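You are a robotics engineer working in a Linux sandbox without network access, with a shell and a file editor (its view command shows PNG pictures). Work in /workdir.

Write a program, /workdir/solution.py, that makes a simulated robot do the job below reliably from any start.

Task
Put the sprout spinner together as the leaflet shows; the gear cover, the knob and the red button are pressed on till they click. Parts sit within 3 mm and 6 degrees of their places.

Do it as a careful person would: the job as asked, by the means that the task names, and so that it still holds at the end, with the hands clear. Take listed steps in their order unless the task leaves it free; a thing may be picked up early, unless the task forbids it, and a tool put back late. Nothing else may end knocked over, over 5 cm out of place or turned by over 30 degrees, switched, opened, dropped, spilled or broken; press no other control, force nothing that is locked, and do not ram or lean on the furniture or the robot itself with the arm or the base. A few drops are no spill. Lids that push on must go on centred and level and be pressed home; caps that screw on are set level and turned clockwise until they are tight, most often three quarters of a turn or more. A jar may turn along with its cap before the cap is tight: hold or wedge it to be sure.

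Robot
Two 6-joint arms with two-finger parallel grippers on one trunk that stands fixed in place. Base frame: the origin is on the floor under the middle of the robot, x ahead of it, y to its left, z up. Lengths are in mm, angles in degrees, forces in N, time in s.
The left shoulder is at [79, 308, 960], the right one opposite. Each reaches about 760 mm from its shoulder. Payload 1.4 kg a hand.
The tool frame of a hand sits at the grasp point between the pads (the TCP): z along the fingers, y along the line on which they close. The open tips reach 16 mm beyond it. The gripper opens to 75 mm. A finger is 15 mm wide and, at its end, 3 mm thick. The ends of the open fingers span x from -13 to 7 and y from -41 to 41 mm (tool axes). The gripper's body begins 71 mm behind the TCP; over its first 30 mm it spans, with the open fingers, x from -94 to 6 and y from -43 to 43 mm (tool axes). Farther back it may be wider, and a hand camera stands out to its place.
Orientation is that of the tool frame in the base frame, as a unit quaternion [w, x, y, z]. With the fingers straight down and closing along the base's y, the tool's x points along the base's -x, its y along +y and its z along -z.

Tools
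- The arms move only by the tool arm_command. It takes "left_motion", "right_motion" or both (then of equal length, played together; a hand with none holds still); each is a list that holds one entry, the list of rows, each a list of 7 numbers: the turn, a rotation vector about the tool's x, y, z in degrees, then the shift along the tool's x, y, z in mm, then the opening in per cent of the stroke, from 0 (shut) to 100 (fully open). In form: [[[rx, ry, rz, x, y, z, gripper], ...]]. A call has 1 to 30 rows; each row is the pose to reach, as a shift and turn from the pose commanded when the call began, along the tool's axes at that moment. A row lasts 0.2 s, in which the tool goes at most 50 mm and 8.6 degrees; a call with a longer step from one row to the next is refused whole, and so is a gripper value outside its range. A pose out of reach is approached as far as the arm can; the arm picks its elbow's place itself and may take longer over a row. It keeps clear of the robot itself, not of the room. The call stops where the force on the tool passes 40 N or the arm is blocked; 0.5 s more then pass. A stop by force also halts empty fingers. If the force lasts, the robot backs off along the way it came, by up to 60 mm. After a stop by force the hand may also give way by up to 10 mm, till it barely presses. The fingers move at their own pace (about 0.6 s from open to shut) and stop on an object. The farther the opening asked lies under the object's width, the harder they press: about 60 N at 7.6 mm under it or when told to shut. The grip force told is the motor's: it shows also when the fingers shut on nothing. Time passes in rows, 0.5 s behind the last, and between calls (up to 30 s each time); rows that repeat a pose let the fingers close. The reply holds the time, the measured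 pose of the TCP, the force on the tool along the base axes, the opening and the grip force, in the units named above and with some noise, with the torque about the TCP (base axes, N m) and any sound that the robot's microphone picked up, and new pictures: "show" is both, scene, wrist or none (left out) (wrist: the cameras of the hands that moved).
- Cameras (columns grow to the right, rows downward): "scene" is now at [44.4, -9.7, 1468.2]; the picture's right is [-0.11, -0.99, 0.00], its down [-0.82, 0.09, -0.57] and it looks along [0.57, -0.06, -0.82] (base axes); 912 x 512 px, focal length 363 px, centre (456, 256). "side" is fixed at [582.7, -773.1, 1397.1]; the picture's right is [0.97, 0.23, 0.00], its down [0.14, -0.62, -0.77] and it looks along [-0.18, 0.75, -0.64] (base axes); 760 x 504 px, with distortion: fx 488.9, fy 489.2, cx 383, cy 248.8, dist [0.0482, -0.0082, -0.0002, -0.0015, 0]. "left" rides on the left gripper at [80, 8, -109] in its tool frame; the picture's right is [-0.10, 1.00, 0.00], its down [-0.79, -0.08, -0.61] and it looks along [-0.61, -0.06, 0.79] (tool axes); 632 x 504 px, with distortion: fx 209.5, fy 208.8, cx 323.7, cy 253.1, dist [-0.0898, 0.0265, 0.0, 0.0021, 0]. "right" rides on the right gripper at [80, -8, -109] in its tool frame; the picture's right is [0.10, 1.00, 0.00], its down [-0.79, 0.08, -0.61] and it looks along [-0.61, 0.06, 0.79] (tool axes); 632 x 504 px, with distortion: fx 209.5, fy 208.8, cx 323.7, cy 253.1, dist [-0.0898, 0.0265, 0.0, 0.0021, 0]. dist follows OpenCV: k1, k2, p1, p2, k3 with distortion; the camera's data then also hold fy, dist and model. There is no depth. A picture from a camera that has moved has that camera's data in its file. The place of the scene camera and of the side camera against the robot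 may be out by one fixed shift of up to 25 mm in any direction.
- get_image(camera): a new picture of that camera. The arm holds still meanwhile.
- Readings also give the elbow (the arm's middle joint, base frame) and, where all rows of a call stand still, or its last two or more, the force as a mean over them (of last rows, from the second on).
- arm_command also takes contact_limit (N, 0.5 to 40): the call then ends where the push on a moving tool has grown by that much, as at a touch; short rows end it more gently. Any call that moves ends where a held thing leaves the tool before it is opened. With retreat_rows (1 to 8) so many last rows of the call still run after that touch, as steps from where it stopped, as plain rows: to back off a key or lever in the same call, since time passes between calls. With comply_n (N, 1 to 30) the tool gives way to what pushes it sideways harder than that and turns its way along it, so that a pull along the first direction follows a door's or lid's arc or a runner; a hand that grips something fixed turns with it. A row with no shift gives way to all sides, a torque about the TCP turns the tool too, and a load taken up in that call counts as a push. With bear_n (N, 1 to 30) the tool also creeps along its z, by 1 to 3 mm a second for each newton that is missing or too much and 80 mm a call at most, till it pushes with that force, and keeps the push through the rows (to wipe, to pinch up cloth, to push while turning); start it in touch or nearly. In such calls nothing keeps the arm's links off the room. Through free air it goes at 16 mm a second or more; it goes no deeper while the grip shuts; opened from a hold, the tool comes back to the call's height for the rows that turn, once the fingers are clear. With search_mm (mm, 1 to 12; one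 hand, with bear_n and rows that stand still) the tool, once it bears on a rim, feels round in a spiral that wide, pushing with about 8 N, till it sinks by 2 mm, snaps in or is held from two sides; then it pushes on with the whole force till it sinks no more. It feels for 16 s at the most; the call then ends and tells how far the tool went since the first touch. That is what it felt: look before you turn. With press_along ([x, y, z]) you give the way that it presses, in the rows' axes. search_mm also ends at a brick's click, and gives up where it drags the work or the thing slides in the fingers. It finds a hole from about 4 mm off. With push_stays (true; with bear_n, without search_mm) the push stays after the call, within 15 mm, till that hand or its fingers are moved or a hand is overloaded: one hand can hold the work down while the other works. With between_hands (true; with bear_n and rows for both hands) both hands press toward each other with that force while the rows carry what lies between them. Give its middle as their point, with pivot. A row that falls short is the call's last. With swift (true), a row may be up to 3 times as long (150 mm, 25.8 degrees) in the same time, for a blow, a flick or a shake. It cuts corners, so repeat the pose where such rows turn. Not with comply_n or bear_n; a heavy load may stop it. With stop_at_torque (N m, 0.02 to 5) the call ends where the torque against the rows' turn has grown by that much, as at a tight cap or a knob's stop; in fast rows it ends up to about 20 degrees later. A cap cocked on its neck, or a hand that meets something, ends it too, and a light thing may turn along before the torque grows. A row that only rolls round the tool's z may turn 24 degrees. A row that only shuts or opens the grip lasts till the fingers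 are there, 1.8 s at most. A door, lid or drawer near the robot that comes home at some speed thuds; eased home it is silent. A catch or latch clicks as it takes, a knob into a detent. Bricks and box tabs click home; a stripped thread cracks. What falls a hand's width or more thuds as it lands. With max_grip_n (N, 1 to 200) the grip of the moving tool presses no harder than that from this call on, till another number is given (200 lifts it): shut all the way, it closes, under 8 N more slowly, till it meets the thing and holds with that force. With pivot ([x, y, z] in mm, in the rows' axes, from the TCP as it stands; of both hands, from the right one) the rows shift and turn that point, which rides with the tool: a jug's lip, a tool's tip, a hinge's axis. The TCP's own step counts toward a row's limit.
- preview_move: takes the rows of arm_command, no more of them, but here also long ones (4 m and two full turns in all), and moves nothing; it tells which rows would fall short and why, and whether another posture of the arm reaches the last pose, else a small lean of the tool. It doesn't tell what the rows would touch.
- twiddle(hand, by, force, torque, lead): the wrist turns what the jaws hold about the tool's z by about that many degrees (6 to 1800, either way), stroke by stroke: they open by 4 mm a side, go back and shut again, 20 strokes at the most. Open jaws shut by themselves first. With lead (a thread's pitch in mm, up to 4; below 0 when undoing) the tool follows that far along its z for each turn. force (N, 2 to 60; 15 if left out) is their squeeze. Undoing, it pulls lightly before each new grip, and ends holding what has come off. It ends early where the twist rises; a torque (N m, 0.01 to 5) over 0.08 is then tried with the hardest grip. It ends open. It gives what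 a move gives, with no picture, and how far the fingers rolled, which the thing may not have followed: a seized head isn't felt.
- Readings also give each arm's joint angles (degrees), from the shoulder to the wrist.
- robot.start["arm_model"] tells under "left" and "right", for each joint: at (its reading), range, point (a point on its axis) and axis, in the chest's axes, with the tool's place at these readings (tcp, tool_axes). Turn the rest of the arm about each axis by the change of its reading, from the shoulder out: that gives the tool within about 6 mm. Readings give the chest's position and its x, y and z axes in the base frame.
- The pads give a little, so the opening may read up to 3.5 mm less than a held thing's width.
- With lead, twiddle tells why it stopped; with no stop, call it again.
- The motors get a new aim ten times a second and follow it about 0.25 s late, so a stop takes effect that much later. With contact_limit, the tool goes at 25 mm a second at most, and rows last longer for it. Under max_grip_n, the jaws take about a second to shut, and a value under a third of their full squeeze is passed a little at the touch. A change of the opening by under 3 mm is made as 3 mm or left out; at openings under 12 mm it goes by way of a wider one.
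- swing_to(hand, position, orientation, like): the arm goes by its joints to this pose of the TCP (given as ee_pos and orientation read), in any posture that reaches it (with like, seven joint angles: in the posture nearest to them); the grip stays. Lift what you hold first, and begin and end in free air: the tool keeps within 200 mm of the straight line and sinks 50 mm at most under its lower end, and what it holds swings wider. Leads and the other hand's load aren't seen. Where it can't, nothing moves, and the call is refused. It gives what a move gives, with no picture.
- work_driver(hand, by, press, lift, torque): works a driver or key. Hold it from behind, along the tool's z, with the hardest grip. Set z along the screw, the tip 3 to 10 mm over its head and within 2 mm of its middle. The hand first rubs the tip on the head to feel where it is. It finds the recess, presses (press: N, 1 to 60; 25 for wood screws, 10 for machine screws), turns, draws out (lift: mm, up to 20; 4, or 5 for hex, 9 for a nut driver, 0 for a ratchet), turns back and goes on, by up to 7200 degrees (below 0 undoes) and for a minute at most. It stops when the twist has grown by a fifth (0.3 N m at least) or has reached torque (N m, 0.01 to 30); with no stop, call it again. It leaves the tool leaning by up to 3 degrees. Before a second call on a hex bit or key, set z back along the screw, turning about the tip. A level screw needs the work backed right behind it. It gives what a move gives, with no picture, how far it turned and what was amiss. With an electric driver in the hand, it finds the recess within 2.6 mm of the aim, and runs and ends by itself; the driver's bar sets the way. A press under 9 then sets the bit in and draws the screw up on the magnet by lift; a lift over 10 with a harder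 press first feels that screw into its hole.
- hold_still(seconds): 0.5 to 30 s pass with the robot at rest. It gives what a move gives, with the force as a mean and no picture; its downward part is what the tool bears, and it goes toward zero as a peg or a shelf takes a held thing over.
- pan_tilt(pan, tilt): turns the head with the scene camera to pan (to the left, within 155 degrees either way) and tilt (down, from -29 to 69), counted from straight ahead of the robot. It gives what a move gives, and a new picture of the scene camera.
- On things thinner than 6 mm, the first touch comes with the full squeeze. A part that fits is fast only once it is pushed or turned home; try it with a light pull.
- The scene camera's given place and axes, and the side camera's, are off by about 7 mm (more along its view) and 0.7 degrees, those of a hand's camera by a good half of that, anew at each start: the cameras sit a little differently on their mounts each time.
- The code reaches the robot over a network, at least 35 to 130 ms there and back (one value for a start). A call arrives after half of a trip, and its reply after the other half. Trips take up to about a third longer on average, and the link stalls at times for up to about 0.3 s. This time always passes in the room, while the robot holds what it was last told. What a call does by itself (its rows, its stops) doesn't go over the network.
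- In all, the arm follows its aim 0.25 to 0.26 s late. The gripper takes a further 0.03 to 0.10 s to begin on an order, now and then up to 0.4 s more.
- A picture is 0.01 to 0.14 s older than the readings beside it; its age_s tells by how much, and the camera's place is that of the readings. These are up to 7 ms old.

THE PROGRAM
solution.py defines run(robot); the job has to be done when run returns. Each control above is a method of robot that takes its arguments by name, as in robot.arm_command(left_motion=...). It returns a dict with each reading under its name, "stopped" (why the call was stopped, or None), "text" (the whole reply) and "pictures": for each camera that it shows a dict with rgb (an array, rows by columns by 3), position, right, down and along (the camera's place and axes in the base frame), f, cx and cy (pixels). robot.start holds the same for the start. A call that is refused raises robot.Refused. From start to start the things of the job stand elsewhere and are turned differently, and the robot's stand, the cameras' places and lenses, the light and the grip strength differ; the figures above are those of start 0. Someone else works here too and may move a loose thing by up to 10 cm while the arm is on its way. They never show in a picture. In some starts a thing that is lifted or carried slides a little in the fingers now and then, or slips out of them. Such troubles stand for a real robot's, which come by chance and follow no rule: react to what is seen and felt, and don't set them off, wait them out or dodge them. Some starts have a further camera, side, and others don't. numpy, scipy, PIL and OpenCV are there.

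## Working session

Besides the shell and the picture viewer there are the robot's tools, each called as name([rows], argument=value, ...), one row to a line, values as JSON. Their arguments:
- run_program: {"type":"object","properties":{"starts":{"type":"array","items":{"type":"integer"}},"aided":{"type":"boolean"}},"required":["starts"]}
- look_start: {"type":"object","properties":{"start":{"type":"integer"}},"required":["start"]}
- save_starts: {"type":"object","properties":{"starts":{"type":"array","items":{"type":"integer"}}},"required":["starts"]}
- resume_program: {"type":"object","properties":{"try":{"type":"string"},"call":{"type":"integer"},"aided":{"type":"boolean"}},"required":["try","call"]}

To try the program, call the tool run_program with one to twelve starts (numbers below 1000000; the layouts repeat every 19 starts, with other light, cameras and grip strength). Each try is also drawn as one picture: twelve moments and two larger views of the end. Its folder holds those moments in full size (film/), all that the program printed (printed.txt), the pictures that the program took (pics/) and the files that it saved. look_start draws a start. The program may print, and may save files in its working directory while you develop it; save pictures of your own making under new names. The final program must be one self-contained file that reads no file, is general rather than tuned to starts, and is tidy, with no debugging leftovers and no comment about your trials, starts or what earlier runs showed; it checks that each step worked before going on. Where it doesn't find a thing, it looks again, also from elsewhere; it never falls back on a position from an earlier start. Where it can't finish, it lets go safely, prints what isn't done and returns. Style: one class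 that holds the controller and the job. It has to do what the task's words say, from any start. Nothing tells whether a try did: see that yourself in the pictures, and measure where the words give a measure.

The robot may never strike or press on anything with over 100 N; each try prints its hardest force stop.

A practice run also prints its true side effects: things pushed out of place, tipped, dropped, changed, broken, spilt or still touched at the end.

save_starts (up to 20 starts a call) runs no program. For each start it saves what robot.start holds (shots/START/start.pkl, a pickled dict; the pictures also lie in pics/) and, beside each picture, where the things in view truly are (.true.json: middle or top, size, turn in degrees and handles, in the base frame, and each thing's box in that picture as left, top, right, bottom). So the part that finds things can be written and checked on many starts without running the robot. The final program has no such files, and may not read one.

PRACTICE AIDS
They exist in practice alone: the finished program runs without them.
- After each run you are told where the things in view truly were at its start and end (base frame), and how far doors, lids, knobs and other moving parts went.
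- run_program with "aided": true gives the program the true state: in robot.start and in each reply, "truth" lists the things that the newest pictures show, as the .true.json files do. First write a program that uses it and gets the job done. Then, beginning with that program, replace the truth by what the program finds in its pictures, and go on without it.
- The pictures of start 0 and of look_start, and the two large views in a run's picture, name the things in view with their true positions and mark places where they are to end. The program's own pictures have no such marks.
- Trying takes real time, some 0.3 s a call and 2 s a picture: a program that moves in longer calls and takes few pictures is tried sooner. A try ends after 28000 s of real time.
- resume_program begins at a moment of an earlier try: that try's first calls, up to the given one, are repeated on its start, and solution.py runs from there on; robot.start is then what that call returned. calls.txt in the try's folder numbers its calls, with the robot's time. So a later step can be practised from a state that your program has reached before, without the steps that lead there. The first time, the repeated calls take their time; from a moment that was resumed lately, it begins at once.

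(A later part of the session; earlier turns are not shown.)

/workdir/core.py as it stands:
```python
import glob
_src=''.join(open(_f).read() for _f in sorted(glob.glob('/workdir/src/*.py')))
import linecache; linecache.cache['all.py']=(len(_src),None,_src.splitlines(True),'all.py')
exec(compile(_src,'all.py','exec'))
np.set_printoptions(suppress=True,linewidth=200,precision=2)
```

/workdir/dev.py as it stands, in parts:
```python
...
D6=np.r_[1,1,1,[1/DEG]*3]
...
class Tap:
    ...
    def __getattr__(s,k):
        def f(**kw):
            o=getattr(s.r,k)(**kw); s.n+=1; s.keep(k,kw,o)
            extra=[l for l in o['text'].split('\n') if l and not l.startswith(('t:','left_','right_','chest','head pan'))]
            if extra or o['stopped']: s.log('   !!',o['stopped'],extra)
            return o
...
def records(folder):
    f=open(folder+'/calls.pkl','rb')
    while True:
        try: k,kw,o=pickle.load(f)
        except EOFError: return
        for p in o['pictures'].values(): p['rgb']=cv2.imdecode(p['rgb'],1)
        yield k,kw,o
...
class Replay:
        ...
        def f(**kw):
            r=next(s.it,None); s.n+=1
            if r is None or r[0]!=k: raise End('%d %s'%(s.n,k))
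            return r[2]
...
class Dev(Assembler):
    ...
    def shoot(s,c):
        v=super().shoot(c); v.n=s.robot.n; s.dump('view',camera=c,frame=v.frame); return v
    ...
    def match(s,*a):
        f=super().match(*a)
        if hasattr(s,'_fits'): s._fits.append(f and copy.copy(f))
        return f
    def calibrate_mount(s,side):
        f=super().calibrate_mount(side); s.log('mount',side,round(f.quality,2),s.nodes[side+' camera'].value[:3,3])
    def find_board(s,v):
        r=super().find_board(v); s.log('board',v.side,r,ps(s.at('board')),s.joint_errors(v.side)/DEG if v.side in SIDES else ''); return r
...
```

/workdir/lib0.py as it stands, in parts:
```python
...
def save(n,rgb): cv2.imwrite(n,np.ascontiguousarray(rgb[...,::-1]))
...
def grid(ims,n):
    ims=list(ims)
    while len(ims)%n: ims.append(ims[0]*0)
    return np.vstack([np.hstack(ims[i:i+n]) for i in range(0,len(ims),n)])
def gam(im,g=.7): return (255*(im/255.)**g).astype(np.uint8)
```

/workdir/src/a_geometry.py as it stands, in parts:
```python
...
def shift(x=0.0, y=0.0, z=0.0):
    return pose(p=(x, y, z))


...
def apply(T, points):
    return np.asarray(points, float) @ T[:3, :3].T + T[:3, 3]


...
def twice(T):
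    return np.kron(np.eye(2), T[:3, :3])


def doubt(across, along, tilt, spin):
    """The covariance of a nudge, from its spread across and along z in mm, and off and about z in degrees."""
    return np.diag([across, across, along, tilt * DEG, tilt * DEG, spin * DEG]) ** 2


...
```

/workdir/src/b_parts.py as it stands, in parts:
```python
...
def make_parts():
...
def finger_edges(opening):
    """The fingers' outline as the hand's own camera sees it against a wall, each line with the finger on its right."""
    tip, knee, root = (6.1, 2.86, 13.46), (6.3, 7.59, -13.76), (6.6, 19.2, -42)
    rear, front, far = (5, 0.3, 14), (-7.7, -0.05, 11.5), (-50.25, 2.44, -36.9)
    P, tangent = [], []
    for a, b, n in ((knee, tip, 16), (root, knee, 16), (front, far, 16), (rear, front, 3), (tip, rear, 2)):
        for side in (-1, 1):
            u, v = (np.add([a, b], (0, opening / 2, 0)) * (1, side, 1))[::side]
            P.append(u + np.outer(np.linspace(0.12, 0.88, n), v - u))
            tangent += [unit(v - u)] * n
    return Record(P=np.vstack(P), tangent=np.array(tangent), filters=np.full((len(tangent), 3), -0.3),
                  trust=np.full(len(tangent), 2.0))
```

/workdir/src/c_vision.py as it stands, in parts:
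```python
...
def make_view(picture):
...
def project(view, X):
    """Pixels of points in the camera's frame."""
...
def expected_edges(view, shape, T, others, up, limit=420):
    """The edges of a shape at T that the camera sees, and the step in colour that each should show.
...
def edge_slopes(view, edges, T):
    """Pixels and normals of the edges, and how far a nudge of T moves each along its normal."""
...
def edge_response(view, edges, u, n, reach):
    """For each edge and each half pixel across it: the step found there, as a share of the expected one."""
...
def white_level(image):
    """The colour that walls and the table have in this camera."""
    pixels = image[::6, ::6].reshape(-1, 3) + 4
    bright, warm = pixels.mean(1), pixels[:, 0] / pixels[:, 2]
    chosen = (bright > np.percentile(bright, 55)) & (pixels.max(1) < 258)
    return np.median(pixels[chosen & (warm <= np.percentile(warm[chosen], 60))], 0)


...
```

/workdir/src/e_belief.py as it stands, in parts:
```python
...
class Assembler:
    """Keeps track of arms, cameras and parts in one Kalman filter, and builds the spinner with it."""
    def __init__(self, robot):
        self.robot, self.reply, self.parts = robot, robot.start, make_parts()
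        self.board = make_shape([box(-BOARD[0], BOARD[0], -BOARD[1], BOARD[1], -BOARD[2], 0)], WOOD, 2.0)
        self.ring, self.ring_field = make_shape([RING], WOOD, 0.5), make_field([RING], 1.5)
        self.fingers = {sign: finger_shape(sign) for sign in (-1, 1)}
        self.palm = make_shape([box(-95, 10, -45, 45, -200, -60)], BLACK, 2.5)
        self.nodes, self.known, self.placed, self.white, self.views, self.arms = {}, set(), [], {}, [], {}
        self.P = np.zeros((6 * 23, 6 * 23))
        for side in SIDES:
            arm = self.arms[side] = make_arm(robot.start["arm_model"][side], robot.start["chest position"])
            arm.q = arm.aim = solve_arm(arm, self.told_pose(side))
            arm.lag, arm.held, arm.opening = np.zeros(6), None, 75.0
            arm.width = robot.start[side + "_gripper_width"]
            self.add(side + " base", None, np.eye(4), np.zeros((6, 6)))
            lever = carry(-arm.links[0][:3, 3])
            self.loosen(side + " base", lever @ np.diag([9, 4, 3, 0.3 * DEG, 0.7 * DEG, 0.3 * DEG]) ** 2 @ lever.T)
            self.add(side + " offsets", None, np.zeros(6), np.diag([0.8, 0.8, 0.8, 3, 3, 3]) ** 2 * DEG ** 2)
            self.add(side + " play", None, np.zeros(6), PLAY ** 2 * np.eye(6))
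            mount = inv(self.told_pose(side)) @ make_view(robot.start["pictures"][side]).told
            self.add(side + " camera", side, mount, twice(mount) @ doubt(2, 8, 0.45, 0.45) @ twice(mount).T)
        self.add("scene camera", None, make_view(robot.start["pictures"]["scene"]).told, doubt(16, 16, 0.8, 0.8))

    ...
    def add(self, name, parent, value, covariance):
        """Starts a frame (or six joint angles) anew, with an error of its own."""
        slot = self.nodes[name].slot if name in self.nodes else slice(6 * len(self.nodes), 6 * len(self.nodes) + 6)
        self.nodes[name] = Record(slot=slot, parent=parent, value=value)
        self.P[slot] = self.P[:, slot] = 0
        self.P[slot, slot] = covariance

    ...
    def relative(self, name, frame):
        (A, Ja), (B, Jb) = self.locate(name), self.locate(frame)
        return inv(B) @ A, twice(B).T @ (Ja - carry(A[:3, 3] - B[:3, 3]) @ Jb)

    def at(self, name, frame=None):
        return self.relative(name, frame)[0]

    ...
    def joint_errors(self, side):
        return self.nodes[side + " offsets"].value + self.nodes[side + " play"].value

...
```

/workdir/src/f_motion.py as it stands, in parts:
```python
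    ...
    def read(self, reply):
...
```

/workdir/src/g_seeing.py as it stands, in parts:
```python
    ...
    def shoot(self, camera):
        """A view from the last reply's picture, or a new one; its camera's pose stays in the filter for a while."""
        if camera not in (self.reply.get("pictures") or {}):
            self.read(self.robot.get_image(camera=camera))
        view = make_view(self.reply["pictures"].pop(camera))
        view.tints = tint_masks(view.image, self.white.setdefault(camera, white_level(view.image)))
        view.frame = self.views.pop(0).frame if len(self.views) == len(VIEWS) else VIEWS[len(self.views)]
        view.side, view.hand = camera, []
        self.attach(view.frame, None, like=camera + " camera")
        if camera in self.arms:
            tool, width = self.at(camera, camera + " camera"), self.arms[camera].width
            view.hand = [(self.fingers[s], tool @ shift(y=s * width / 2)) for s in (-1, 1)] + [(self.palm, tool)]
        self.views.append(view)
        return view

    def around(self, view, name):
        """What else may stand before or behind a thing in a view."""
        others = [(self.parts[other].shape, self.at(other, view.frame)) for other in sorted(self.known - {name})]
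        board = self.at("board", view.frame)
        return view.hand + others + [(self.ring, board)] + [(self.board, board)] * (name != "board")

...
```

```bash
cd /workdir && cut -c1-200 runs/008_start3/log.txt | grep -v "track.*board"
```

```text
  1    !! None ["left joints allow a turn about the tool's z of: [120.0, -120.0]"]
  1 mount left 0.06 [  80.96    8.38 -110.03]
  2    !! None ["left joints allow a turn about the tool's z of: [120.0, -120.0]"]
  2    grip 45 w 45.0 f 0.0
  2 mount left 0.1 [  80.96    8.38 -110.03]
  3    !! None ["right joints allow a turn about the tool's z of: [120.0, -120.0]"]
  3 mount right 0.06 [  80.13   -6.9  -109.64]
  4    !! None ["right joints allow a turn about the tool's z of: [120.0, -120.0]"]
  4    grip 45 w 45.0 f 0.1
  4 mount right 0.12 [  80.13   -6.9  -109.64]
  5 board scene True (518.7 35.3 767.2 y0.7 t0.0) 
  5 spot lid [ 578. -200.  767.]
  5 spot bowl [569.  36. 767.]
  5 spot basket [604. 234. 767.]
  5 spot plate [520. 399. 767.]
  5 spot gear cover [401. -16. 767.]
  5 spot large gear [ 410. -406.  767.]
  5 spot crank [707. -12. 767.]
  5 spot small gear [436.  94. 767.]
  5 spot knob [ 433. -182.  767.]
  5 spot button [390. 404. 767.]
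  6    !! None ["left joints allow a turn about the tool's z of: [100.0, -140.0]"]
  6 board left True (524.2 -8.1 751.1 y0.4 t0.0) [ 0.32  0.   -0.02  2.42  5.06  1.89]
  7    !! None ["left joints allow a turn about the tool's z of: [150.0, -90.0]"]
  7 board left True (521.0 -5.3 753.8 y0.3 t0.0) [ 0.46 -0.86 -0.82  3.33  3.4   1.48]
  8    !! None ["left joints allow a turn about the tool's z of: [120.0, -120.0]"]
  8 board left True (507.5 6.1 757.5 y-1.3 t0.0) [ 2.19 -1.   -0.74  3.24  3.51  4.94]
  8 IDENT basket True (554.6 196.5 792.0 y-10.4 t5.9) hull ['1.92 t12', '1.94 t131', '1.98 t161', '1.99 t55'] trials ['0.26 t6', '0.16 t130', '0.19 t162', '0.13 t58', '0.13 t70', '0.19 t109'] 1.0s
  8 IDENT plate False  hull [] trials [] 0.0s
  9    !! None ["left joints allow a turn about the tool's z of: [120.0, -110.0]"]
 10    !! None ["right joints allow a turn about the tool's z of: [130.0, -110.0]"]
 10 board right True (504.8 8.0 745.6 y-1.2 t0.0) [ 0.21  0.12 -0.03  6.03  1.6  -1.  ]
 11    !! None ["right joints allow a turn about the tool's z of: [90.0, -150.0]"]
 11 board right True (502.2 6.6 747.0 y-1.3 t0.0) [ 0.15  0.6  -0.19  5.87  1.21 -1.09]
 12    !! None ["right joints allow a turn about the tool's z of: [120.0, -120.0]"]
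 12 board right True (502.9 7.0 748.7 y-0.8 t0.0) [-0.65  1.19 -0.03  4.91  0.81 -2.47]
 12    spin lid [-88 -92 -84 -80] [0.16 0.16 0.15 0.14]
 12 IDENT lid True (555.8 -222.8 752.6 y-90.5 t0.2) hull [] trials ['0.43 t1'] 1.8s
 12    spin bowl [-86 -90  86 -58] [0.12 0.11 0.1  0.1 ]
 12 IDENT bowl True (553.7 15.2 754.1 y-90.5 t0.3) hull [] trials ['0.31 t2'] 1.3s
 12    spin gear cover [  0 180] [0.3  0.01]
 12 IDENT gear cover True (395.2 -41.6 763.3 y-16.3 t3.1) hull ['1.18 t14', '1.18 t14', '1.18 t166', '1.18 t166'] trials ['0.39 t3', '0.33 t4', '0.29 t175', '0.30 t176', '0.24 t162', '0.25 t162'] 1.1s
 12 IDENT crank False  hull ['2.15 t145', '2.15 t21', '2.16 t161', '2.17 t90'] trials ['0.00 t145', '0.00 t21', '0.00 t161', '0.00 t90', '0.00 t36', '0.00 t102'] 0.7s
 13    !! None ["right joints allow a turn about the tool's z of: [120.0, -120.0]"]
 14    !! None ["left joints allow a turn about the tool's z of: [160.0, -80.0]"]
 14      track left plate OK q0.31 c0.94 s5 d[-0.2 12.4 -5.   1.1 -0.6 -0.6]
 14      track left basket OK q0.20 c0.91 s2 d[ 1.7  1.3 -0.4 -0.2  0.2  0.2]
 15    !! None ["left joints allow a turn about the tool's z of: [90.0, -150.0]"]
 15      track left plate OK q0.56 c0.88 s10 d[ 1.8  1.6 -1.6 -3.6 -1.4  0.7]
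 15      track left basket NO -
 15 IDENT button True (390.7 390.3 750.7 y-2.1 t0.0) hull ['0.90 t1', '0.90 t171', '0.93 t94', '0.93 t99'] trials ['0.54 t2', '0.51 t170', '0.37 t98', '0.38 t98', '0.34 t87', '0.49 t89'] 0.4s
 16    !! None ["left joints allow a turn about the tool's z of: [150.0, -80.0]"]
 16      track left basket OK q0.14 c0.85 s14 d[ 2.7  3.3  3.  -0.2 -0.2 -0.5]
 16      track left bowl NO -
 17    !! None ["left joints allow a turn about the tool's z of: [90.0, -150.0]"]
 17      track left basket NO q0.05 c0.50 s0 d[ 0.   0.3  0.3 -0.  -0.  -0. ]
 17      track left bowl OK q0.12 c1.00 s1 d[-0.4  0.8 -1.4 -0.1 -0.1 -0.1]
 17    spin plate [-20 -15 -10  -5] [0.28 0.28 0.27 0.26]
 17 IDENT plate True (460.6 390.8 818.3 y-14.1 t42.9) hull ['2.22 t54', '2.22 t97', '2.25 t120', '2.25 t56'] trials ['0.00 t54', '0.00 t97', '0.00 t120', '0.00 t56', '0.00 t138', '0.10 t43'] 0.9s
 18    !! None ["left joints allow a turn about the tool's z of: [160.0, -80.0]"]
 18      track left plate NO q0.01 c0.24 s0 d[-0.5 -0.1 -0.  -0.  -0.  -0. ]
 18      track left gear cover NO -
 19    !! None ["left joints allow a turn about the tool's z of: [90.0, -150.0]"]
 19      track left plate NO -
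 19      track left bowl NO q0.04 c1.00 s0 d[ 0.4  0.6  0.3 -0.1  0.   0. ]
 19 IDENT basket True (546.0 182.4 794.1 y-46.8 t84.2) hull ['1.57 t57', '1.61 t149', '1.64 t106', '1.65 t29'] trials ['0.14 t53', '0.15 t152', '0.10 t117', '0.17 t21', '0.16 t153', '0.18 t84'] 0.7s
 20    !! None ["left joints allow a turn about the tool's z of: [160.0, -80.0]"]
 20      track left gear cover OK q0.20 c0.73 s2 d[-1.9  0.8 -0.4  0.4  0.1 -0.3]
 20      track left basket NO q0.09 c0.43 s1 d[ 0.2  0.4 -0.8 -0.1  0.   0.2]
 21    !! None ["left joints allow a turn about the tool's z of: [90.0, -150.0]"]
 21      track left basket NO q0.08 c0.35 s2 d[ 0.2  2.2  1.4 -0.1  0.   0.2]
 21      track left plate NO -
 21    spin small gear [ 72. -36.  36.   0.] [0.21 0.21 0.19 0.18]
 21 IDENT small gear True (425.4 69.6 785.4 y-123.6 t103.0) hull ['1.36 t95', '1.37 t99', '1.39 t138', '1.41 t59'] trials ['0.12 t94', '0.12 t99', '0.14 t137', '0.14 t66', '0.18 t103', '0.14 t79'] 0.8
 22    !! None ["left joints allow a turn about the tool's z of: [160.0, -80.0]"]
 22      track left gear cover OK q0.24 c0.89 s1 d[ 0.1  0.5  0.3 -0.2 -0.4  0.4]
 22      track left basket NO q0.11 c0.73 s2 d[ 0.9 -1.8  0.2 -0.   0.2 -0.1]
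 23    !! None ["left joints allow a turn about the tool's z of: [90.0, -150.0]"]
 23      track left basket NO q0.07 c0.32 s4 d[ 0.8 -1.7 -2.   0.   0.5 -0.4]
 23      track left plate NO -
 23    spin bowl [ 78  54  82 -86] [0.09 0.08 0.07 0.07]
 23 IDENT bowl True (558.8 18.0 749.4 y79.7 t6.9) hull [] trials ['0.16 t6'] 0.8s
 24    !! None ["left joints allow a turn about the tool's z of: [120.0, -110.0]"]
 25    !! None ["right joints allow a turn about the tool's z of: [80.0, -150.0]"]
 25      track right bowl NO q0.35 c1.00 s31 d[-7.3 -3.9 -2.9 -0.3 -0.   0.3]
 25      track right lid OK q0.64 c1.00 s26 d[-3.6 -1.2 -4.8  1.4 -0.3 -0.1]
 26    !! None ["right joints allow a turn about the tool's z of: [150.0, -90.0]"]
 26      track right lid OK q0.65 c1.00 s12 d[-3.1 -1.  -3.5 -0.1  0.2  0.3]
 26      track right bowl OK q0.26 c1.00 s10 d[-1.5 -2.2 -1.1 -1.1  0.  -0.1]
 26    spin gear cover [  0 180] [0.39 0.01]
 26 IDENT gear cover True (409.5 -37.2 749.4 y-14.4 t0.4) hull ['0.56 t178', '0.56 t2', '0.56 t178', '0.56 t2'] trials ['0.23 t172', '0.52 t1', '0.29 t178', '0.63 t4', '0.23 t172', '0.29 t179'] 0.8s
 27    !! None ["right joints allow a turn about the tool's z of: [100.0, -140.0]"]
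 27      track right gear cover NO -
 27      track right bowl OK q0.14 c1.00 s15 d[-5.5 -1.2 -2.4  0.4 -0.3  0. ]
 28    !! None ["right joints allow a turn about the tool's z of: [130.0, -100.0]"]
 28      track right lid NO -
 28      track right gear cover NO -
 28 IDENT crank True (696.9 -72.0 778.1 y68.4 t107.1) hull ['1.52 t106', '1.54 t1', '1.54 t105', '1.54 t139'] trials ['0.07 t105', '0.10 t4', '0.22 t107', '0.11 t138', '0.09 t121', '0.00 t27'] 0.7s
 29    !! None ["right joints allow a turn about the tool's z of: [90.0, -150.0]"]
 29      track right gear cover OK q0.64 c0.99 s9 d[ 2.7  0.6 -0.7  0.4 -0.3  0.5]
 29      track right lid OK q0.70 c1.00 s5 d[-1.3 -0.5 -1.8  0.3 -0.4  0.1]
 30    !! None ["right joints allow a turn about the tool's z of: [150.0, -90.0]"]
 30      track right lid OK q0.69 c1.00 s5 d[ 0.6  0.4 -2.6  0.3 -0.   0.5]
 30      track right gear cover OK q0.39 c0.92 s1 d[-0.6 -0.1 -2.2 -0.2  0.   0. ]
 30 IDENT knob True (421.7 -196.9 751.5 y0.9 t0.0) hull ['0.31 t1', '0.70 t176', '0.71 t173', '0.84 t69'] trials ['0.71 t1'] 0.2s
 31    !! None ["right joints allow a turn about the tool's z of: [80.0, -150.0]"]
 31      track right gear cover NO -
 31      track right bowl OK q0.23 c1.00 s4 d[-0.6 -0.1 -1.1  0.2  0.6  0.5]
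 32    !! None ["right joints allow a turn about the tool's z of: [150.0, -90.0]"]
 32      track right gear cover OK q0.70 c0.97 s8 d[ 2.9  0.4  1.6  1.6  0.  -0.8]
 32      track right bowl OK q0.34 c1.00 s1 d[-0.1 -0.1 -1.2 -0.2 -0.1 -0.1]
 32    spin lid [-92 -88 -84  88] [0.19 0.18 0.11 0.11]
 32 IDENT lid True (567.5 -220.1 751.7 y-90.2 t0.1) hull [] trials ['0.68 t0'] 1.3s
 33    !! None ["right joints allow a turn about the tool's z of: [90.0, -150.0]"]
 33      track right lid OK q0.73 c1.00 s5 d[-2.4  1.5 -1.   0.4 -0.1  0. ]
 33      track right gear cover NO -
 34    !! None ["right joints allow a turn about the tool's z of: [150.0, -90.0]"]
 34      track right lid OK q0.69 c1.00 s3 d[-1.   0.  -3.8  0.2  0.1 -0. ]
 34      track right gear cover OK q0.41 c0.90 s2 d[-0.9 -0.  -0.7 -1.   0.5  1.3]
 34    spin large gear [-65.45 -81.82   0.    32.73] [0.2  0.2  0.2  0.19]
 34 IDENT large gear True (408.3 -437.2 735.7 y-73.8 t0.2) hull ['0.94 t22', '0.97 t166', '1.04 t9', '1.09 t71'] trials ['0.38 t8', '0.35 t176', '0.37 t5', '0.09 t76', '0.14 t76', '0.20 t98'] 1.1s
 34 END {'lid': '(567.3 -220.5 752.3 y-90.2 t0.1)', 'button': '(392.3 392.5 751.8 y-1.3 t0.0)', 'bowl': '(563.8 18.0 749.8 y80.3 t6.7)', 'basket': '(549.9 184.6 793.7 y-45.5 t83.5)', 'small gear': '(4
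```

```bash
cd /workdir && cat > viz.py <<'E'
from dev import *
from lib0 import save,grid,gam
def overlay(view,items,z=2,crop=None,g=.7):
    "items: (P in cam frame, colour)"
    im=gam(np.clip(view.image,0,255),g); o=np.zeros(2)
    if crop is not None:
        x0,y0,x1,y1=[int(c) for c in crop]; im=cv2.getRectSubPix(im,(x1-x0,y1-y0),((x0+x1-1)/2,(y0+y1-1)/2)); o=np.array([x0,y0])
    im=cv2.resize(im,None,fx=z,fy=z,interpolation=cv2.INTER_CUBIC)
    for X,c in items:
        X=X[X[:,2]>10]
        for u in (project(view,X)-o+.5)*z-.5:
            if 0<=u[0]<im.shape[1]-1 and 0<=u[1]<im.shape[0]-1: cv2.circle(im,(int(u[0]*16),int(u[1]*16)),10,c,-1,cv2.LINE_AA,4)
    return im
def edges_of(A,view,name,T=None):
    T=A.at(name,view.frame) if T is None else T
    shape=A.board if name=='board' else A.parts[name].shape
    e=expected_edges(view,shape,T,A.around(view,name),A.at(view.frame)[2,:3]); return apply(T,e.P)
def show(A,view,names=None,z=1.5,crop=None):
    names=names or ['board',*A.known]
    return overlay(view,[(edges_of(A,view,n),(255,0,255) if n=='board' else (0,255,255)) for n in names],z,crop)
def near(A,view,name,n=320,T=None,m=1.25):
    T=A.at(name,view.frame) if T is None else T; p=A.parts[name]; c=apply(T,p.centre); u=project(view,c); r=int(max(m*p.radius*view.focal[0]/c[2],14))
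    im=overlay(view,[(edges_of(A,view,name,T),(255,0,255))],n/(2*r),(int(u[0])-r,int(u[1])-r,int(u[0])+r,int(u[1])+r))
    return cv2.resize(im,(n,n))[::-1,::-1].copy() if view.hand else cv2.resize(im,(n,n))
def text(im,s,y=14): 
    im=np.ascontiguousarray(im); cv2.putText(im,str(s),(3,y),0,.45,(0,0,0),3); cv2.putText(im,str(s),(3,y),0,.45,(255,255,0),1); return im
_P=make_parts(); core.make_parts=lambda:_P
E
cat > t17.py <<'E'
from viz import *
ims=[]
for s in (2,3):
    R=list(records(f'runs/008_start{s}')); A=Assembler(Record(start=R[0][2]))
    for n,side in ((1,'left'),(4,'right')):
        A.read(R[n][2]); v=A.shoot(side); prior,J=A.relative(side,side+' camera'); e=finger_edges(A.arms[side].width)
        u,nn,_=edge_slopes(v,e,prior); r=edge_response(v,e,u,nn,12); print(r.max(1).round(1)[::4],'\n',r.min(1).round(1)[::4])
        ims.append(overlay(v,[(apply(prior,e.P),(255,0,255))],2,(150,200,490,440)))
save('v/a.png',grid(ims,2))
E
python t17.py
```

```text
[1.7 0.2 0.1 0.1 0.3 0.5 1.1 1.2 0.1 0.1 0.1 0.2 0.1 0.1 0.1 0.3 0.1 0.1 0.1 0.2 0.  0.1 0.1 0.1 0.1 0.  0.1] 
 [-2.2 -2.2 -2.2 -2.1 -1.9 -2.  -2.1 -1.9 -2.1 -2.1 -2.2 -2.2 -2.  -1.9 -2.  -2.1 -1.9 -2.  -2.  -1.9 -1.4 -1.2 -1.3 -1.5 -1.8 -1.6 -0.7]
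[1.6 1.4 0.6 0.6 0.4 0.4 0.4 1.  0.1 0.  0.1 0.  0.1 0.  0.1 0.1 0.  0.  0.  0.1 0.  0.  0.  0.  1.6 1.4 0. ] 
 [-1.8 -2.  -1.9 -1.9 -2.  -2.  -1.8 -1.9 -2.  -2.  -2.1 -1.9 -1.9 -2.  -1.9 -2.  -1.7 -1.7 -1.5 -1.6 -1.5 -1.6 -1.6 -1.8 -1.5 -1.5 -0.6]
[0.9 1.2 0.1 0.1 0.3 0.3 0.4 0.9 0.1 0.1 0.1 0.1 0.1 0.1 0.  0.1 0.1 0.1 0.  0.  0.  0.  0.  0.  0.  0.  0.1] 
 [-1.6 -1.6 -1.7 -1.6 -1.5 -1.5 -1.3 -1.5 -1.6 -1.6 -1.7 -1.7 -1.5 -1.5 -1.5 -1.6 -1.6 -1.5 -1.6 -1.5 -1.2 -1.3 -1.3 -1.3 -1.6 -1.1 -0.9]
[1.4 1.1 1.1 0.5 0.2 0.3 1.1 0.9 0.1 0.  0.1 0.1 0.1 0.  0.  0.1 0.  0.  0.  0.  0.  0.  0.  0.  0.6 0.7 0.1] 
 [-1.5 -1.6 -1.5 -1.5 -1.6 -1.5 -1.6 -1.5 -1.7 -1.7 -1.6 -1.6 -1.6 -1.6 -1.6 -1.5 -1.3 -1.3 -1.3 -1.2 -1.3 -1.3 -1.3 -1.3 -1.2 -1.2 -1.3]
```

View /workdir/v/a.png

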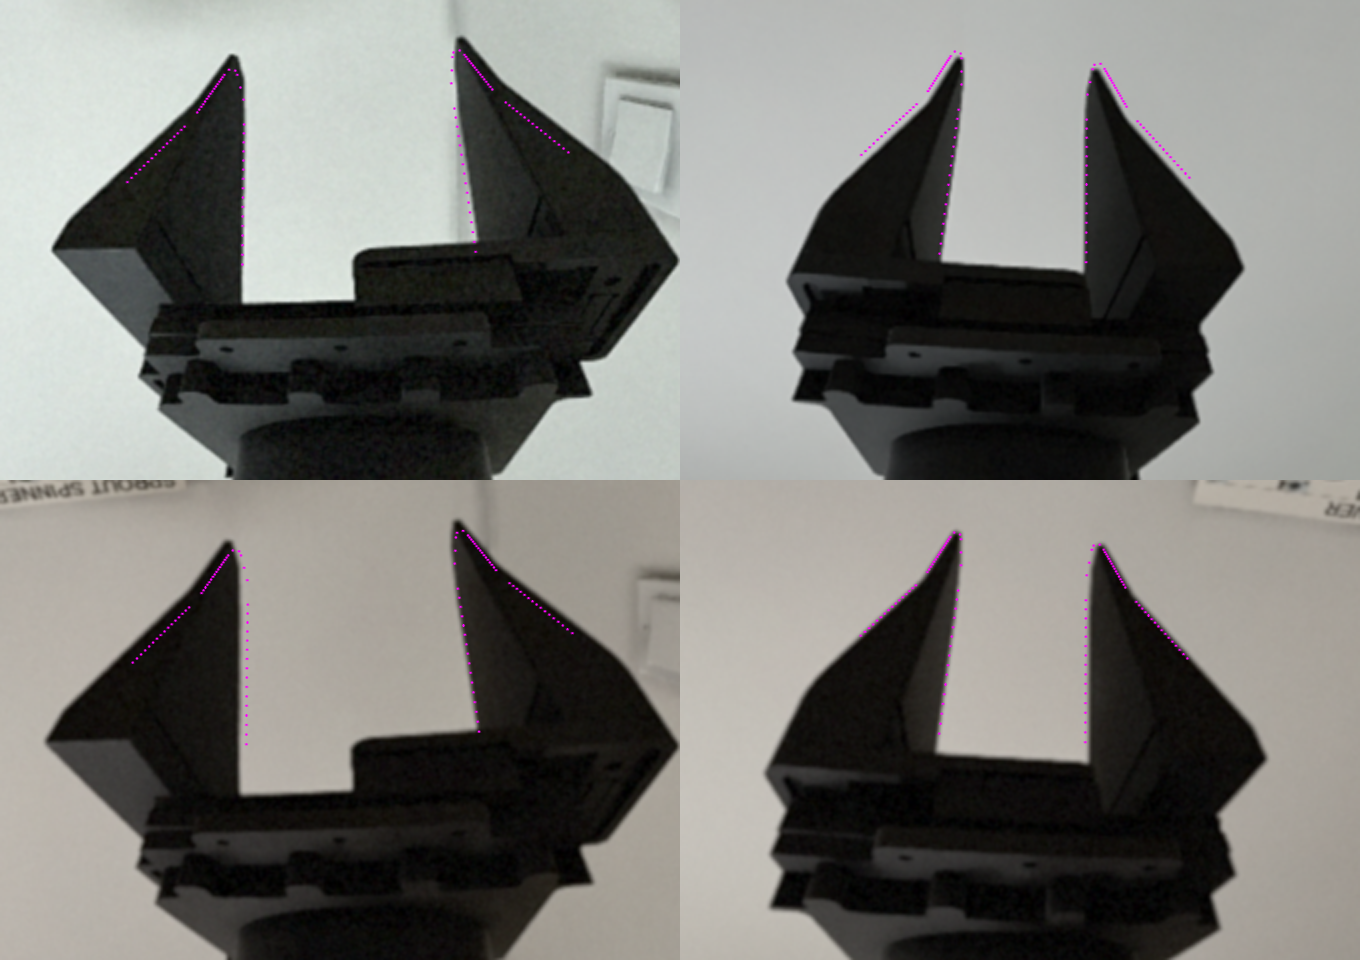

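```bash
cd /workdir && python - <<'E'
import re
s=open('src/b_parts.py').read()
s=s.replace("(1, side, 1))[::side]","(1, side, 1))[::-side]").replace("np.full((len(tangent), 3), -0.3)","np.full((len(tangent), 3), -0.2)")
open('src/b_parts.py','w').write(s)
s=open('src/g_seeing.py').read()
s=s.replace("""            self.read(self.robot.get_image(camera=camera))
""","""            self.reply = {**self.reply, "pictures": self.robot.get_image(camera=camera)["pictures"]}
""")
open('src/g_seeing.py','w').write(s)
s=open('dev.py').read()
s=s.replace("('t:','left_','right_','chest','head pan')","('t:','left_','right_','chest','head pan','left joints','right joints','stops so far','taken')")
open('dev.py','w').write(s)
E
cat > t17.py <<'E'
from viz import *
ims=[]
for s in range(12):
    R=list(records(f'runs/008_start{s}')); A=Assembler(Record(start=R[0][2])); out=[s]
    for n,side in ((1,'left'),(2,'left'),(3,'right'),(4,'right')):
        A.read(R[n][2]); m0=A.nodes[side+' camera'].value; f=A.calibrate_mount(side); v=A.views[-1]
        out+=['%.2f'%f.quality,(twice(m0).T@gap(A.nodes[side+' camera'].value,m0)*D6).round(1)]
        prior,J=A.relative(side,side+' camera'); e=finger_edges(A.arms[side].width)
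        if s in(2,5): ims.append(overlay(v,[(apply(prior,e.P),(255,0,255))],2,(220,210,420,350)))
    print(*out)
print(np.sqrt(np.diag(J@A.P@J.T))*D6)
save('v/a.png',grid(ims,4))
E
python t17.py
```

```text
0 0.98 [ 1.1  2.2  5.3 -0.   0.4 -0.1] 0.97 [-0.4  0.  -0.  -0.   0.2 -0.1] 0.98 [-1.1 -0.8 -1.   0.1  0.2  0.3] 0.98 [-0.4 -0.  -0.  -0.   0.1 -0. ]
1 0.98 [-0.1  6.6  3.4 -0.2  0.1  0.3] 0.98 [-0.2  0.1 -0.1  0.1  0.1 -0. ] 0.95 [ 0.8 -1.9 -2.   0.2  0.  -0.2] 0.95 [ 0.2  0.1  0.1  0.  -0.1  0. ]
2 0.97 [-0.8  3.6  0.6 -0.5  0.  -0.4] 0.98 [ 0.1 -0.1 -0.2 -0.1 -0.   0. ] 0.99 [ 0.3 -1.7 -5.  -0.1 -0.1 -0.1] 0.98 [ 0.3 -0.1 -0.  -0.  -0.1  0.1]
3 0.98 [ 0.7  2.7  2.4 -0.1  0.4  0.3] 0.98 [-0.4  0.  -0.1  0.   0.1 -0.1] 0.97 [-0.6 -0.4  4.1  0.1  0.  -0.1] 0.97 [-0.2  0.  -0.1  0.   0.1 -0. ]
4 0.99 [ 0.2 -1.1 -8.3 -0.1  0.  -0.2] 0.97 [ 0.2 -0.1 -0.3 -0.  -0.1  0. ] 0.99 [-1.8  2.3  9.8 -0.5 -0.1  0.4] 0.98 [-0.2  0.  -0.2 -0.   0.1 -0. ]
5 0.98 [ 1.8 -2.1 -3.4 -0.   0.2 -0.1] 0.98 [-0.1 -0.1 -0.1 -0.1  0.  -0. ] 0.99 [ 0.2  1.3 -7.6 -0.1  0.2  0.1] 0.99 [-0.1  0.  -0.1  0.   0.1 -0. ]
6 0.98 [ 0.6  2.  -3.1 -0.3  0.3 -0.2] 0.98 [-0.2 -0.1 -0.  -0.   0.1 -0. ] 0.99 [-2.9  1.4  3.1 -0.4 -0.2  0. ] 0.99 [-0.4 -0.1 -0.  -0.   0.1 -0. ]
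7 0.99 [-0.6  0.6 -8.7 -0.4  0.1  0.3] 0.98 [ 0.  -0.1 -0.  -0.  -0.  -0. ] 0.99 [-1.2  1.8  8.  -0.  -0.2  0.3] 0.98 [-0.   0.  -0.1  0.   0.   0. ]
8 0.99 [ 0.2  0.9 -3.5 -0.3  0.3  0.1] 0.98 [-0.2 -0.1 -0.1 -0.   0.1 -0. ] 0.99 [-1.3 -1.1 -1.8  0.1  0.1  0.2] 0.99 [-0.4 -0.  -0.  -0.   0.1 -0. ]
9 0.98 [-1.8 -0.4 -0.8 -0.2  0.2  0.2] 0.95 [-0.6 -0.1 -0.3 -0.   0.2 -0.1] 0.99 [  1.5   0.5 -11.   -0.2   0.2   0.3] 0.98 [-0.1 -0.1 -0.3 -0.   0.  -0. ]
10 0.98 [ 0.3  2.1 -2.9  0.   0.2 -0. ] 0.97 [-0.4  0.   0.   0.   0.1 -0.1] 0.97 [-1.9  2.  -5.8  0.1 -0.1  0.1] 0.96 [-0.3  0.2 -0.1  0.1  0.1 -0. ]
11 0.98 [ 1.7  2.8 -2.6 -0.4  0.3 -0.1] 0.98 [-0.1 -0.1  0.1 -0.   0.1 -0. ] 0.99 [ 0.9 -0.5 -4.1 -0.1  0.2  0.1] 0.99 [-0.1 -0.  -0.  -0.   0.1 -0. ]
[0.12 0.14 0.36 0.16 0.18 0.11]
```

View /workdir/v/a.png

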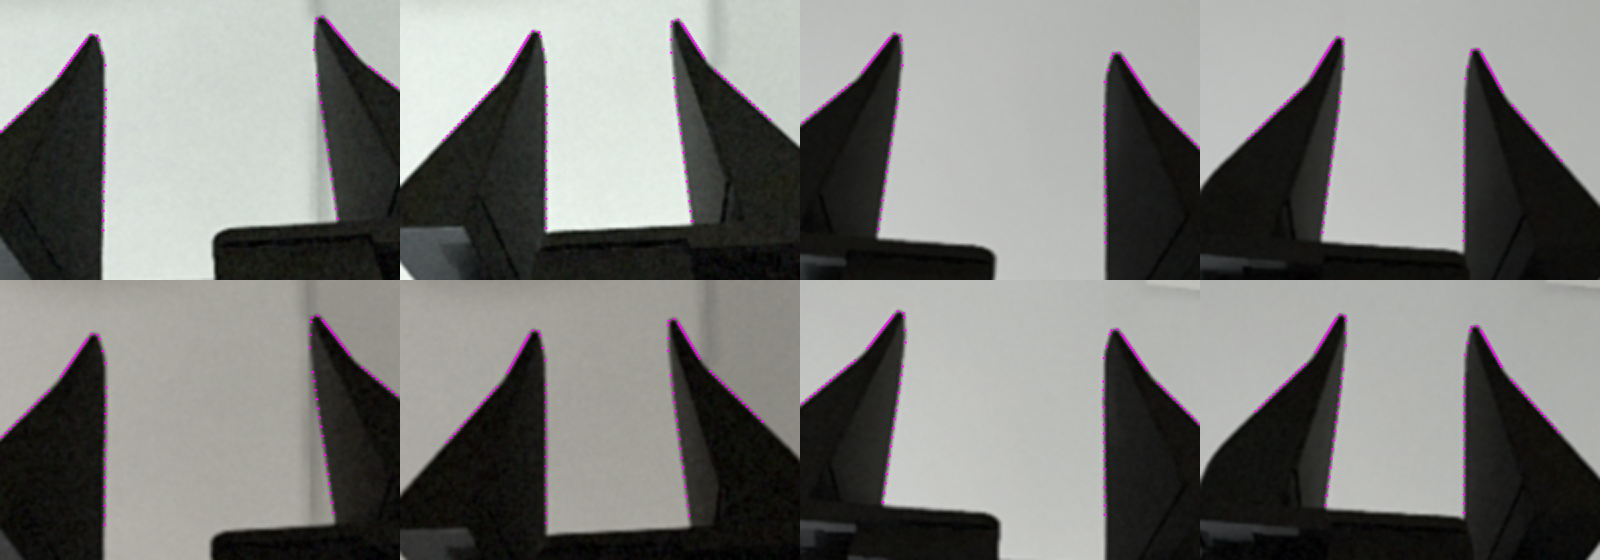

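```bash
cd /workdir && sed -i 's/doubt(2, 8, 0.45, 0.45)/doubt(2.5, 7, 0.45, 0.45)/' src/e_belief.py && cat > t18.py <<'E'
from viz import *
import sys
ims=[]
for s in range(12):
    R=list(records(f'runs/008_start{s}')); A=Assembler(Record(start=R[0][2])); out=[s]
    A.add("board", None, shift(520, 0, 750), doubt(90, 50, 0.01, 7))
    for n,side in ((1,'left'),(2,'left'),(3,'right'),(4,'right')):
        A.read(R[n][2]); A.calibrate_mount(side)
    for n,side in ((5,'scene'),(6,'left'),(7,'left'),(8,'left'),(10,'right'),(11,'right'),(12,'right')):
        A.read(R[n][2])
        if n==5: A.add("scene camera", None, make_view(A.reply["pictures"]["scene"]).told, doubt(16, 16, 0.8, 0.8))
        v=A.shoot(side); ok=A.find_board(v); f=A.match(v,'board')
        out+=['%d:%.2f'%(ok,f.quality if f else 0)]
        if str(s) in sys.argv[1:] and n>5: ims.append(text(show(A,v,z=1)[::-1,::-1],(s,n,ok)))
    print(*out,ps(A.at('board')),A.joint_errors('left')/DEG,A.joint_errors('right')/DEG)
save('v/a.png',grid(ims,3))
E
python t18.py 2
```

```text
0 1:0.73 1:0.57 1:0.35 1:0.37 1:0.69 1:0.56 1:0.47 (561.7 -41.1 731.0 y-0.4 t0.0) [ 1.92 -0.12  0.09  2.73  4.8  -1.42] [-0.91  1.19  0.09  2.77 -0.71  0.21]
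1 1:0.67 1:0.50 1:0.36 1:0.45 1:0.77 1:0.61 1:0.46 (510.9 -48.9 734.2 y-0.9 t0.0) [ 1.99 -0.77 -0.37  4.28  5.2   2.62] [-0.72  1.05  0.07  2.85  2.63 -2.07]
2 1:0.66 1:0.39 0:0.20 0:0.10 1:0.59 0:0.10 0:0.08 (526.6 -37.3 687.9 y-0.4 t0.0) [ 0.32 -0.51 -0.24 -3.81  5.11  0.52] [-0.46 -1.01 -0.9  -1.06 -3.03  1.08]
3 1:0.72 1:0.53 1:0.47 1:0.48 1:0.68 1:0.60 1:0.64 (507.1 14.3 746.3 y0.0 t0.0) [ 0.89  0.49 -0.15  4.22  1.09  1.87] [-0.33  1.35 -0.17  4.45  0.71 -2.77]
4 1:0.62 1:0.62 1:0.55 1:0.66 1:0.65 1:0.62 1:0.64 (560.2 -38.5 747.6 y-0.3 t0.0) [ 0.62  1.05  0.88  2.    2.62 -3.44] [-0.68  0.36 -0.64  4.18  0.15 -1.94]
5 1:0.64 1:0.51 1:0.42 1:0.45 1:0.61 1:0.65 1:0.65 (498.2 -58.8 758.6 y-0.1 t0.0) [ 1.63 -1.16 -0.68  6.51  4.57  0.81] [-0.74  0.29  0.6   4.58  0.67 -2.49]
6 1:0.68 1:0.54 1:0.34 1:0.45 1:0.76 1:0.65 1:0.65 (514.3 -42.0 733.3 y-0.3 t0.0) [ 1.54  0.13 -0.17  3.7   3.34  1.59] [-0.7   0.33 -0.22  0.04  0.94  0.95]
7 1:0.68 1:0.54 0:0.17 0:0.07 1:0.74 1:0.67 1:0.68 (514.2 2.3 736.4 y0.0 t0.0) [0.63 0.5  0.28 2.6  2.88 7.84] [-0.37  0.78  0.09  1.85  0.84 -4.9 ]
8 1:0.65 1:0.52 1:0.40 1:0.46 1:0.70 1:0.66 1:0.65 (571.5 3.5 740.1 y-0.7 t0.0) [ 1.98  0.01 -0.6   0.72  4.5   3.95] [-0.7   0.39 -0.08  0.95  1.67 -0.07]
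9 1:0.74 1:0.44 1:0.37 1:0.31 1:0.68 1:0.57 1:0.52 (519.0 -96.2 729.4 y-0.5 t0.0) [ 1.58 -1.17  0.1  -1.35  5.45  3.86] [-1.34  0.82 -0.56  2.01  0.18 -1.88]
10 1:0.79 1:0.46 0:0.15 1:0.43 1:0.67 1:0.54 1:0.58 (568.9 1.2 754.3 y-1.2 t0.0) [ 2.75 -0.03  0.36  3.23  5.62  3.37] [-1.04  0.47 -0.02  0.37  0.5  -1.18]
11 1:0.68 1:0.69 1:0.54 1:0.69 1:0.67 1:0.69 1:0.66 (564.9 14.0 754.1 y-0.0 t0.0) [0.77 1.27 0.49 1.86 3.32 1.92] [-0.8   0.48  0.05  2.87 -0.73  1.88]
```

View /workdir/v/a.png

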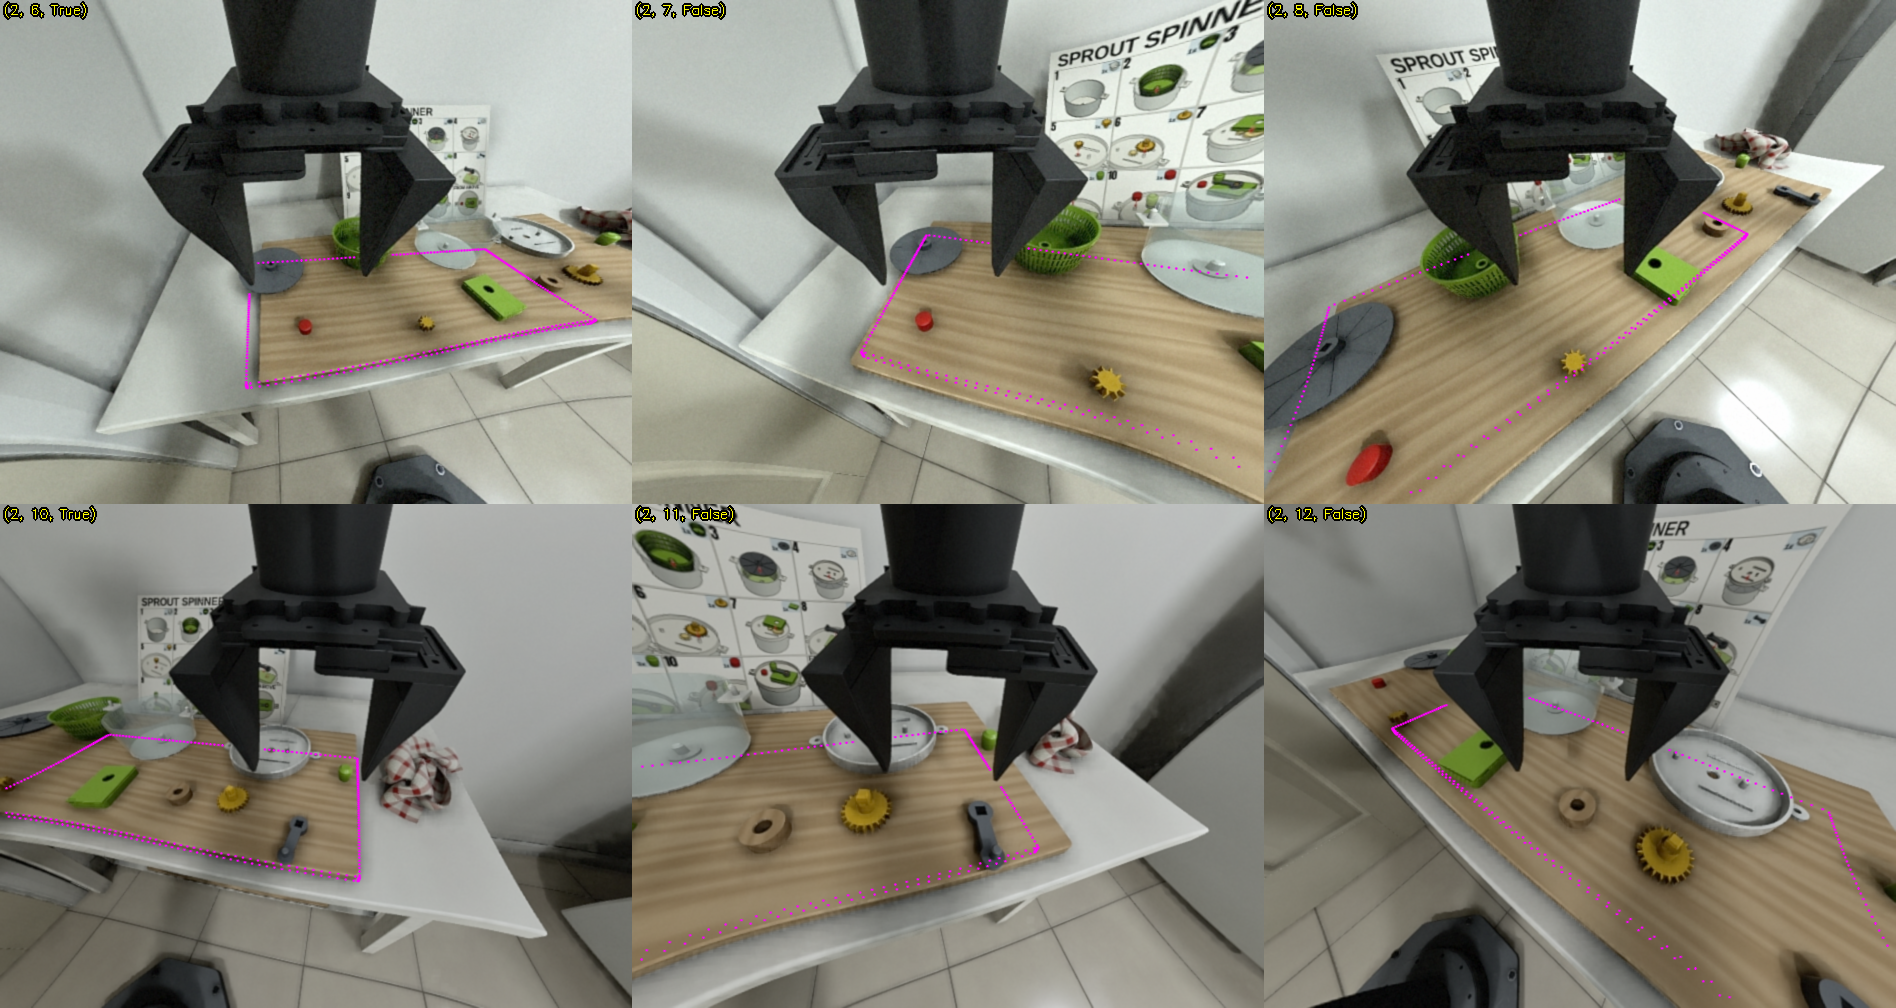

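```bash
cd /workdir && cat >> viz.py <<'E'
def masks(v):
    im=np.zeros(v.image.shape,np.uint8)
    for k,c in dict(white=(255,255,255),grey=(90,90,200),wood=(140,90,40),green=(0,200,0),yellow=(255,230,0),red=(255,0,0)).items(): im[v.tints[k]]=c
    return im
E
cat > t19.py <<'E'
from viz import *
import sys
ims=[]
for s,n,side in ((2,6,'left'),(0,7,'left'),(2,10,'right')):
    R=list(records(f'runs/008_start{s}')); A=Assembler(Record(start=R[0][2]))
    A.read(R[1 if side=='left' else 3][2]); A.shoot(side)
    A.read(R[n][2]); v=A.shoot(side); print(A.white[side],white_level(v.image))
    ims+=[np.vstack([v.image.astype(np.uint8)[::-1,::-1],masks(v)[::-1,::-1]])]
save('v/a.png',grid(ims,3))
ims=[]
for s in range(12):
    R=list(records(f'runs/008_start{s}')); A=Assembler(Record(start=R[0][2])); A.read(R[5][2]); v=A.shoot('scene')
    ims+=[np.vstack([v.image.astype(np.uint8)[150:340,220:700],masks(v)[150:340,220:700]])]
save('v/b.png',grid(ims,4))
E
python t19.py
```

```text
[208.43 218.99 212.61] [175.2  185.49 180.5 ]
[164.59 160.99 153.17] [124.42 121.77 113.59]
[166.08 169.58 167.42] [142.97 145.53 142.83]
```

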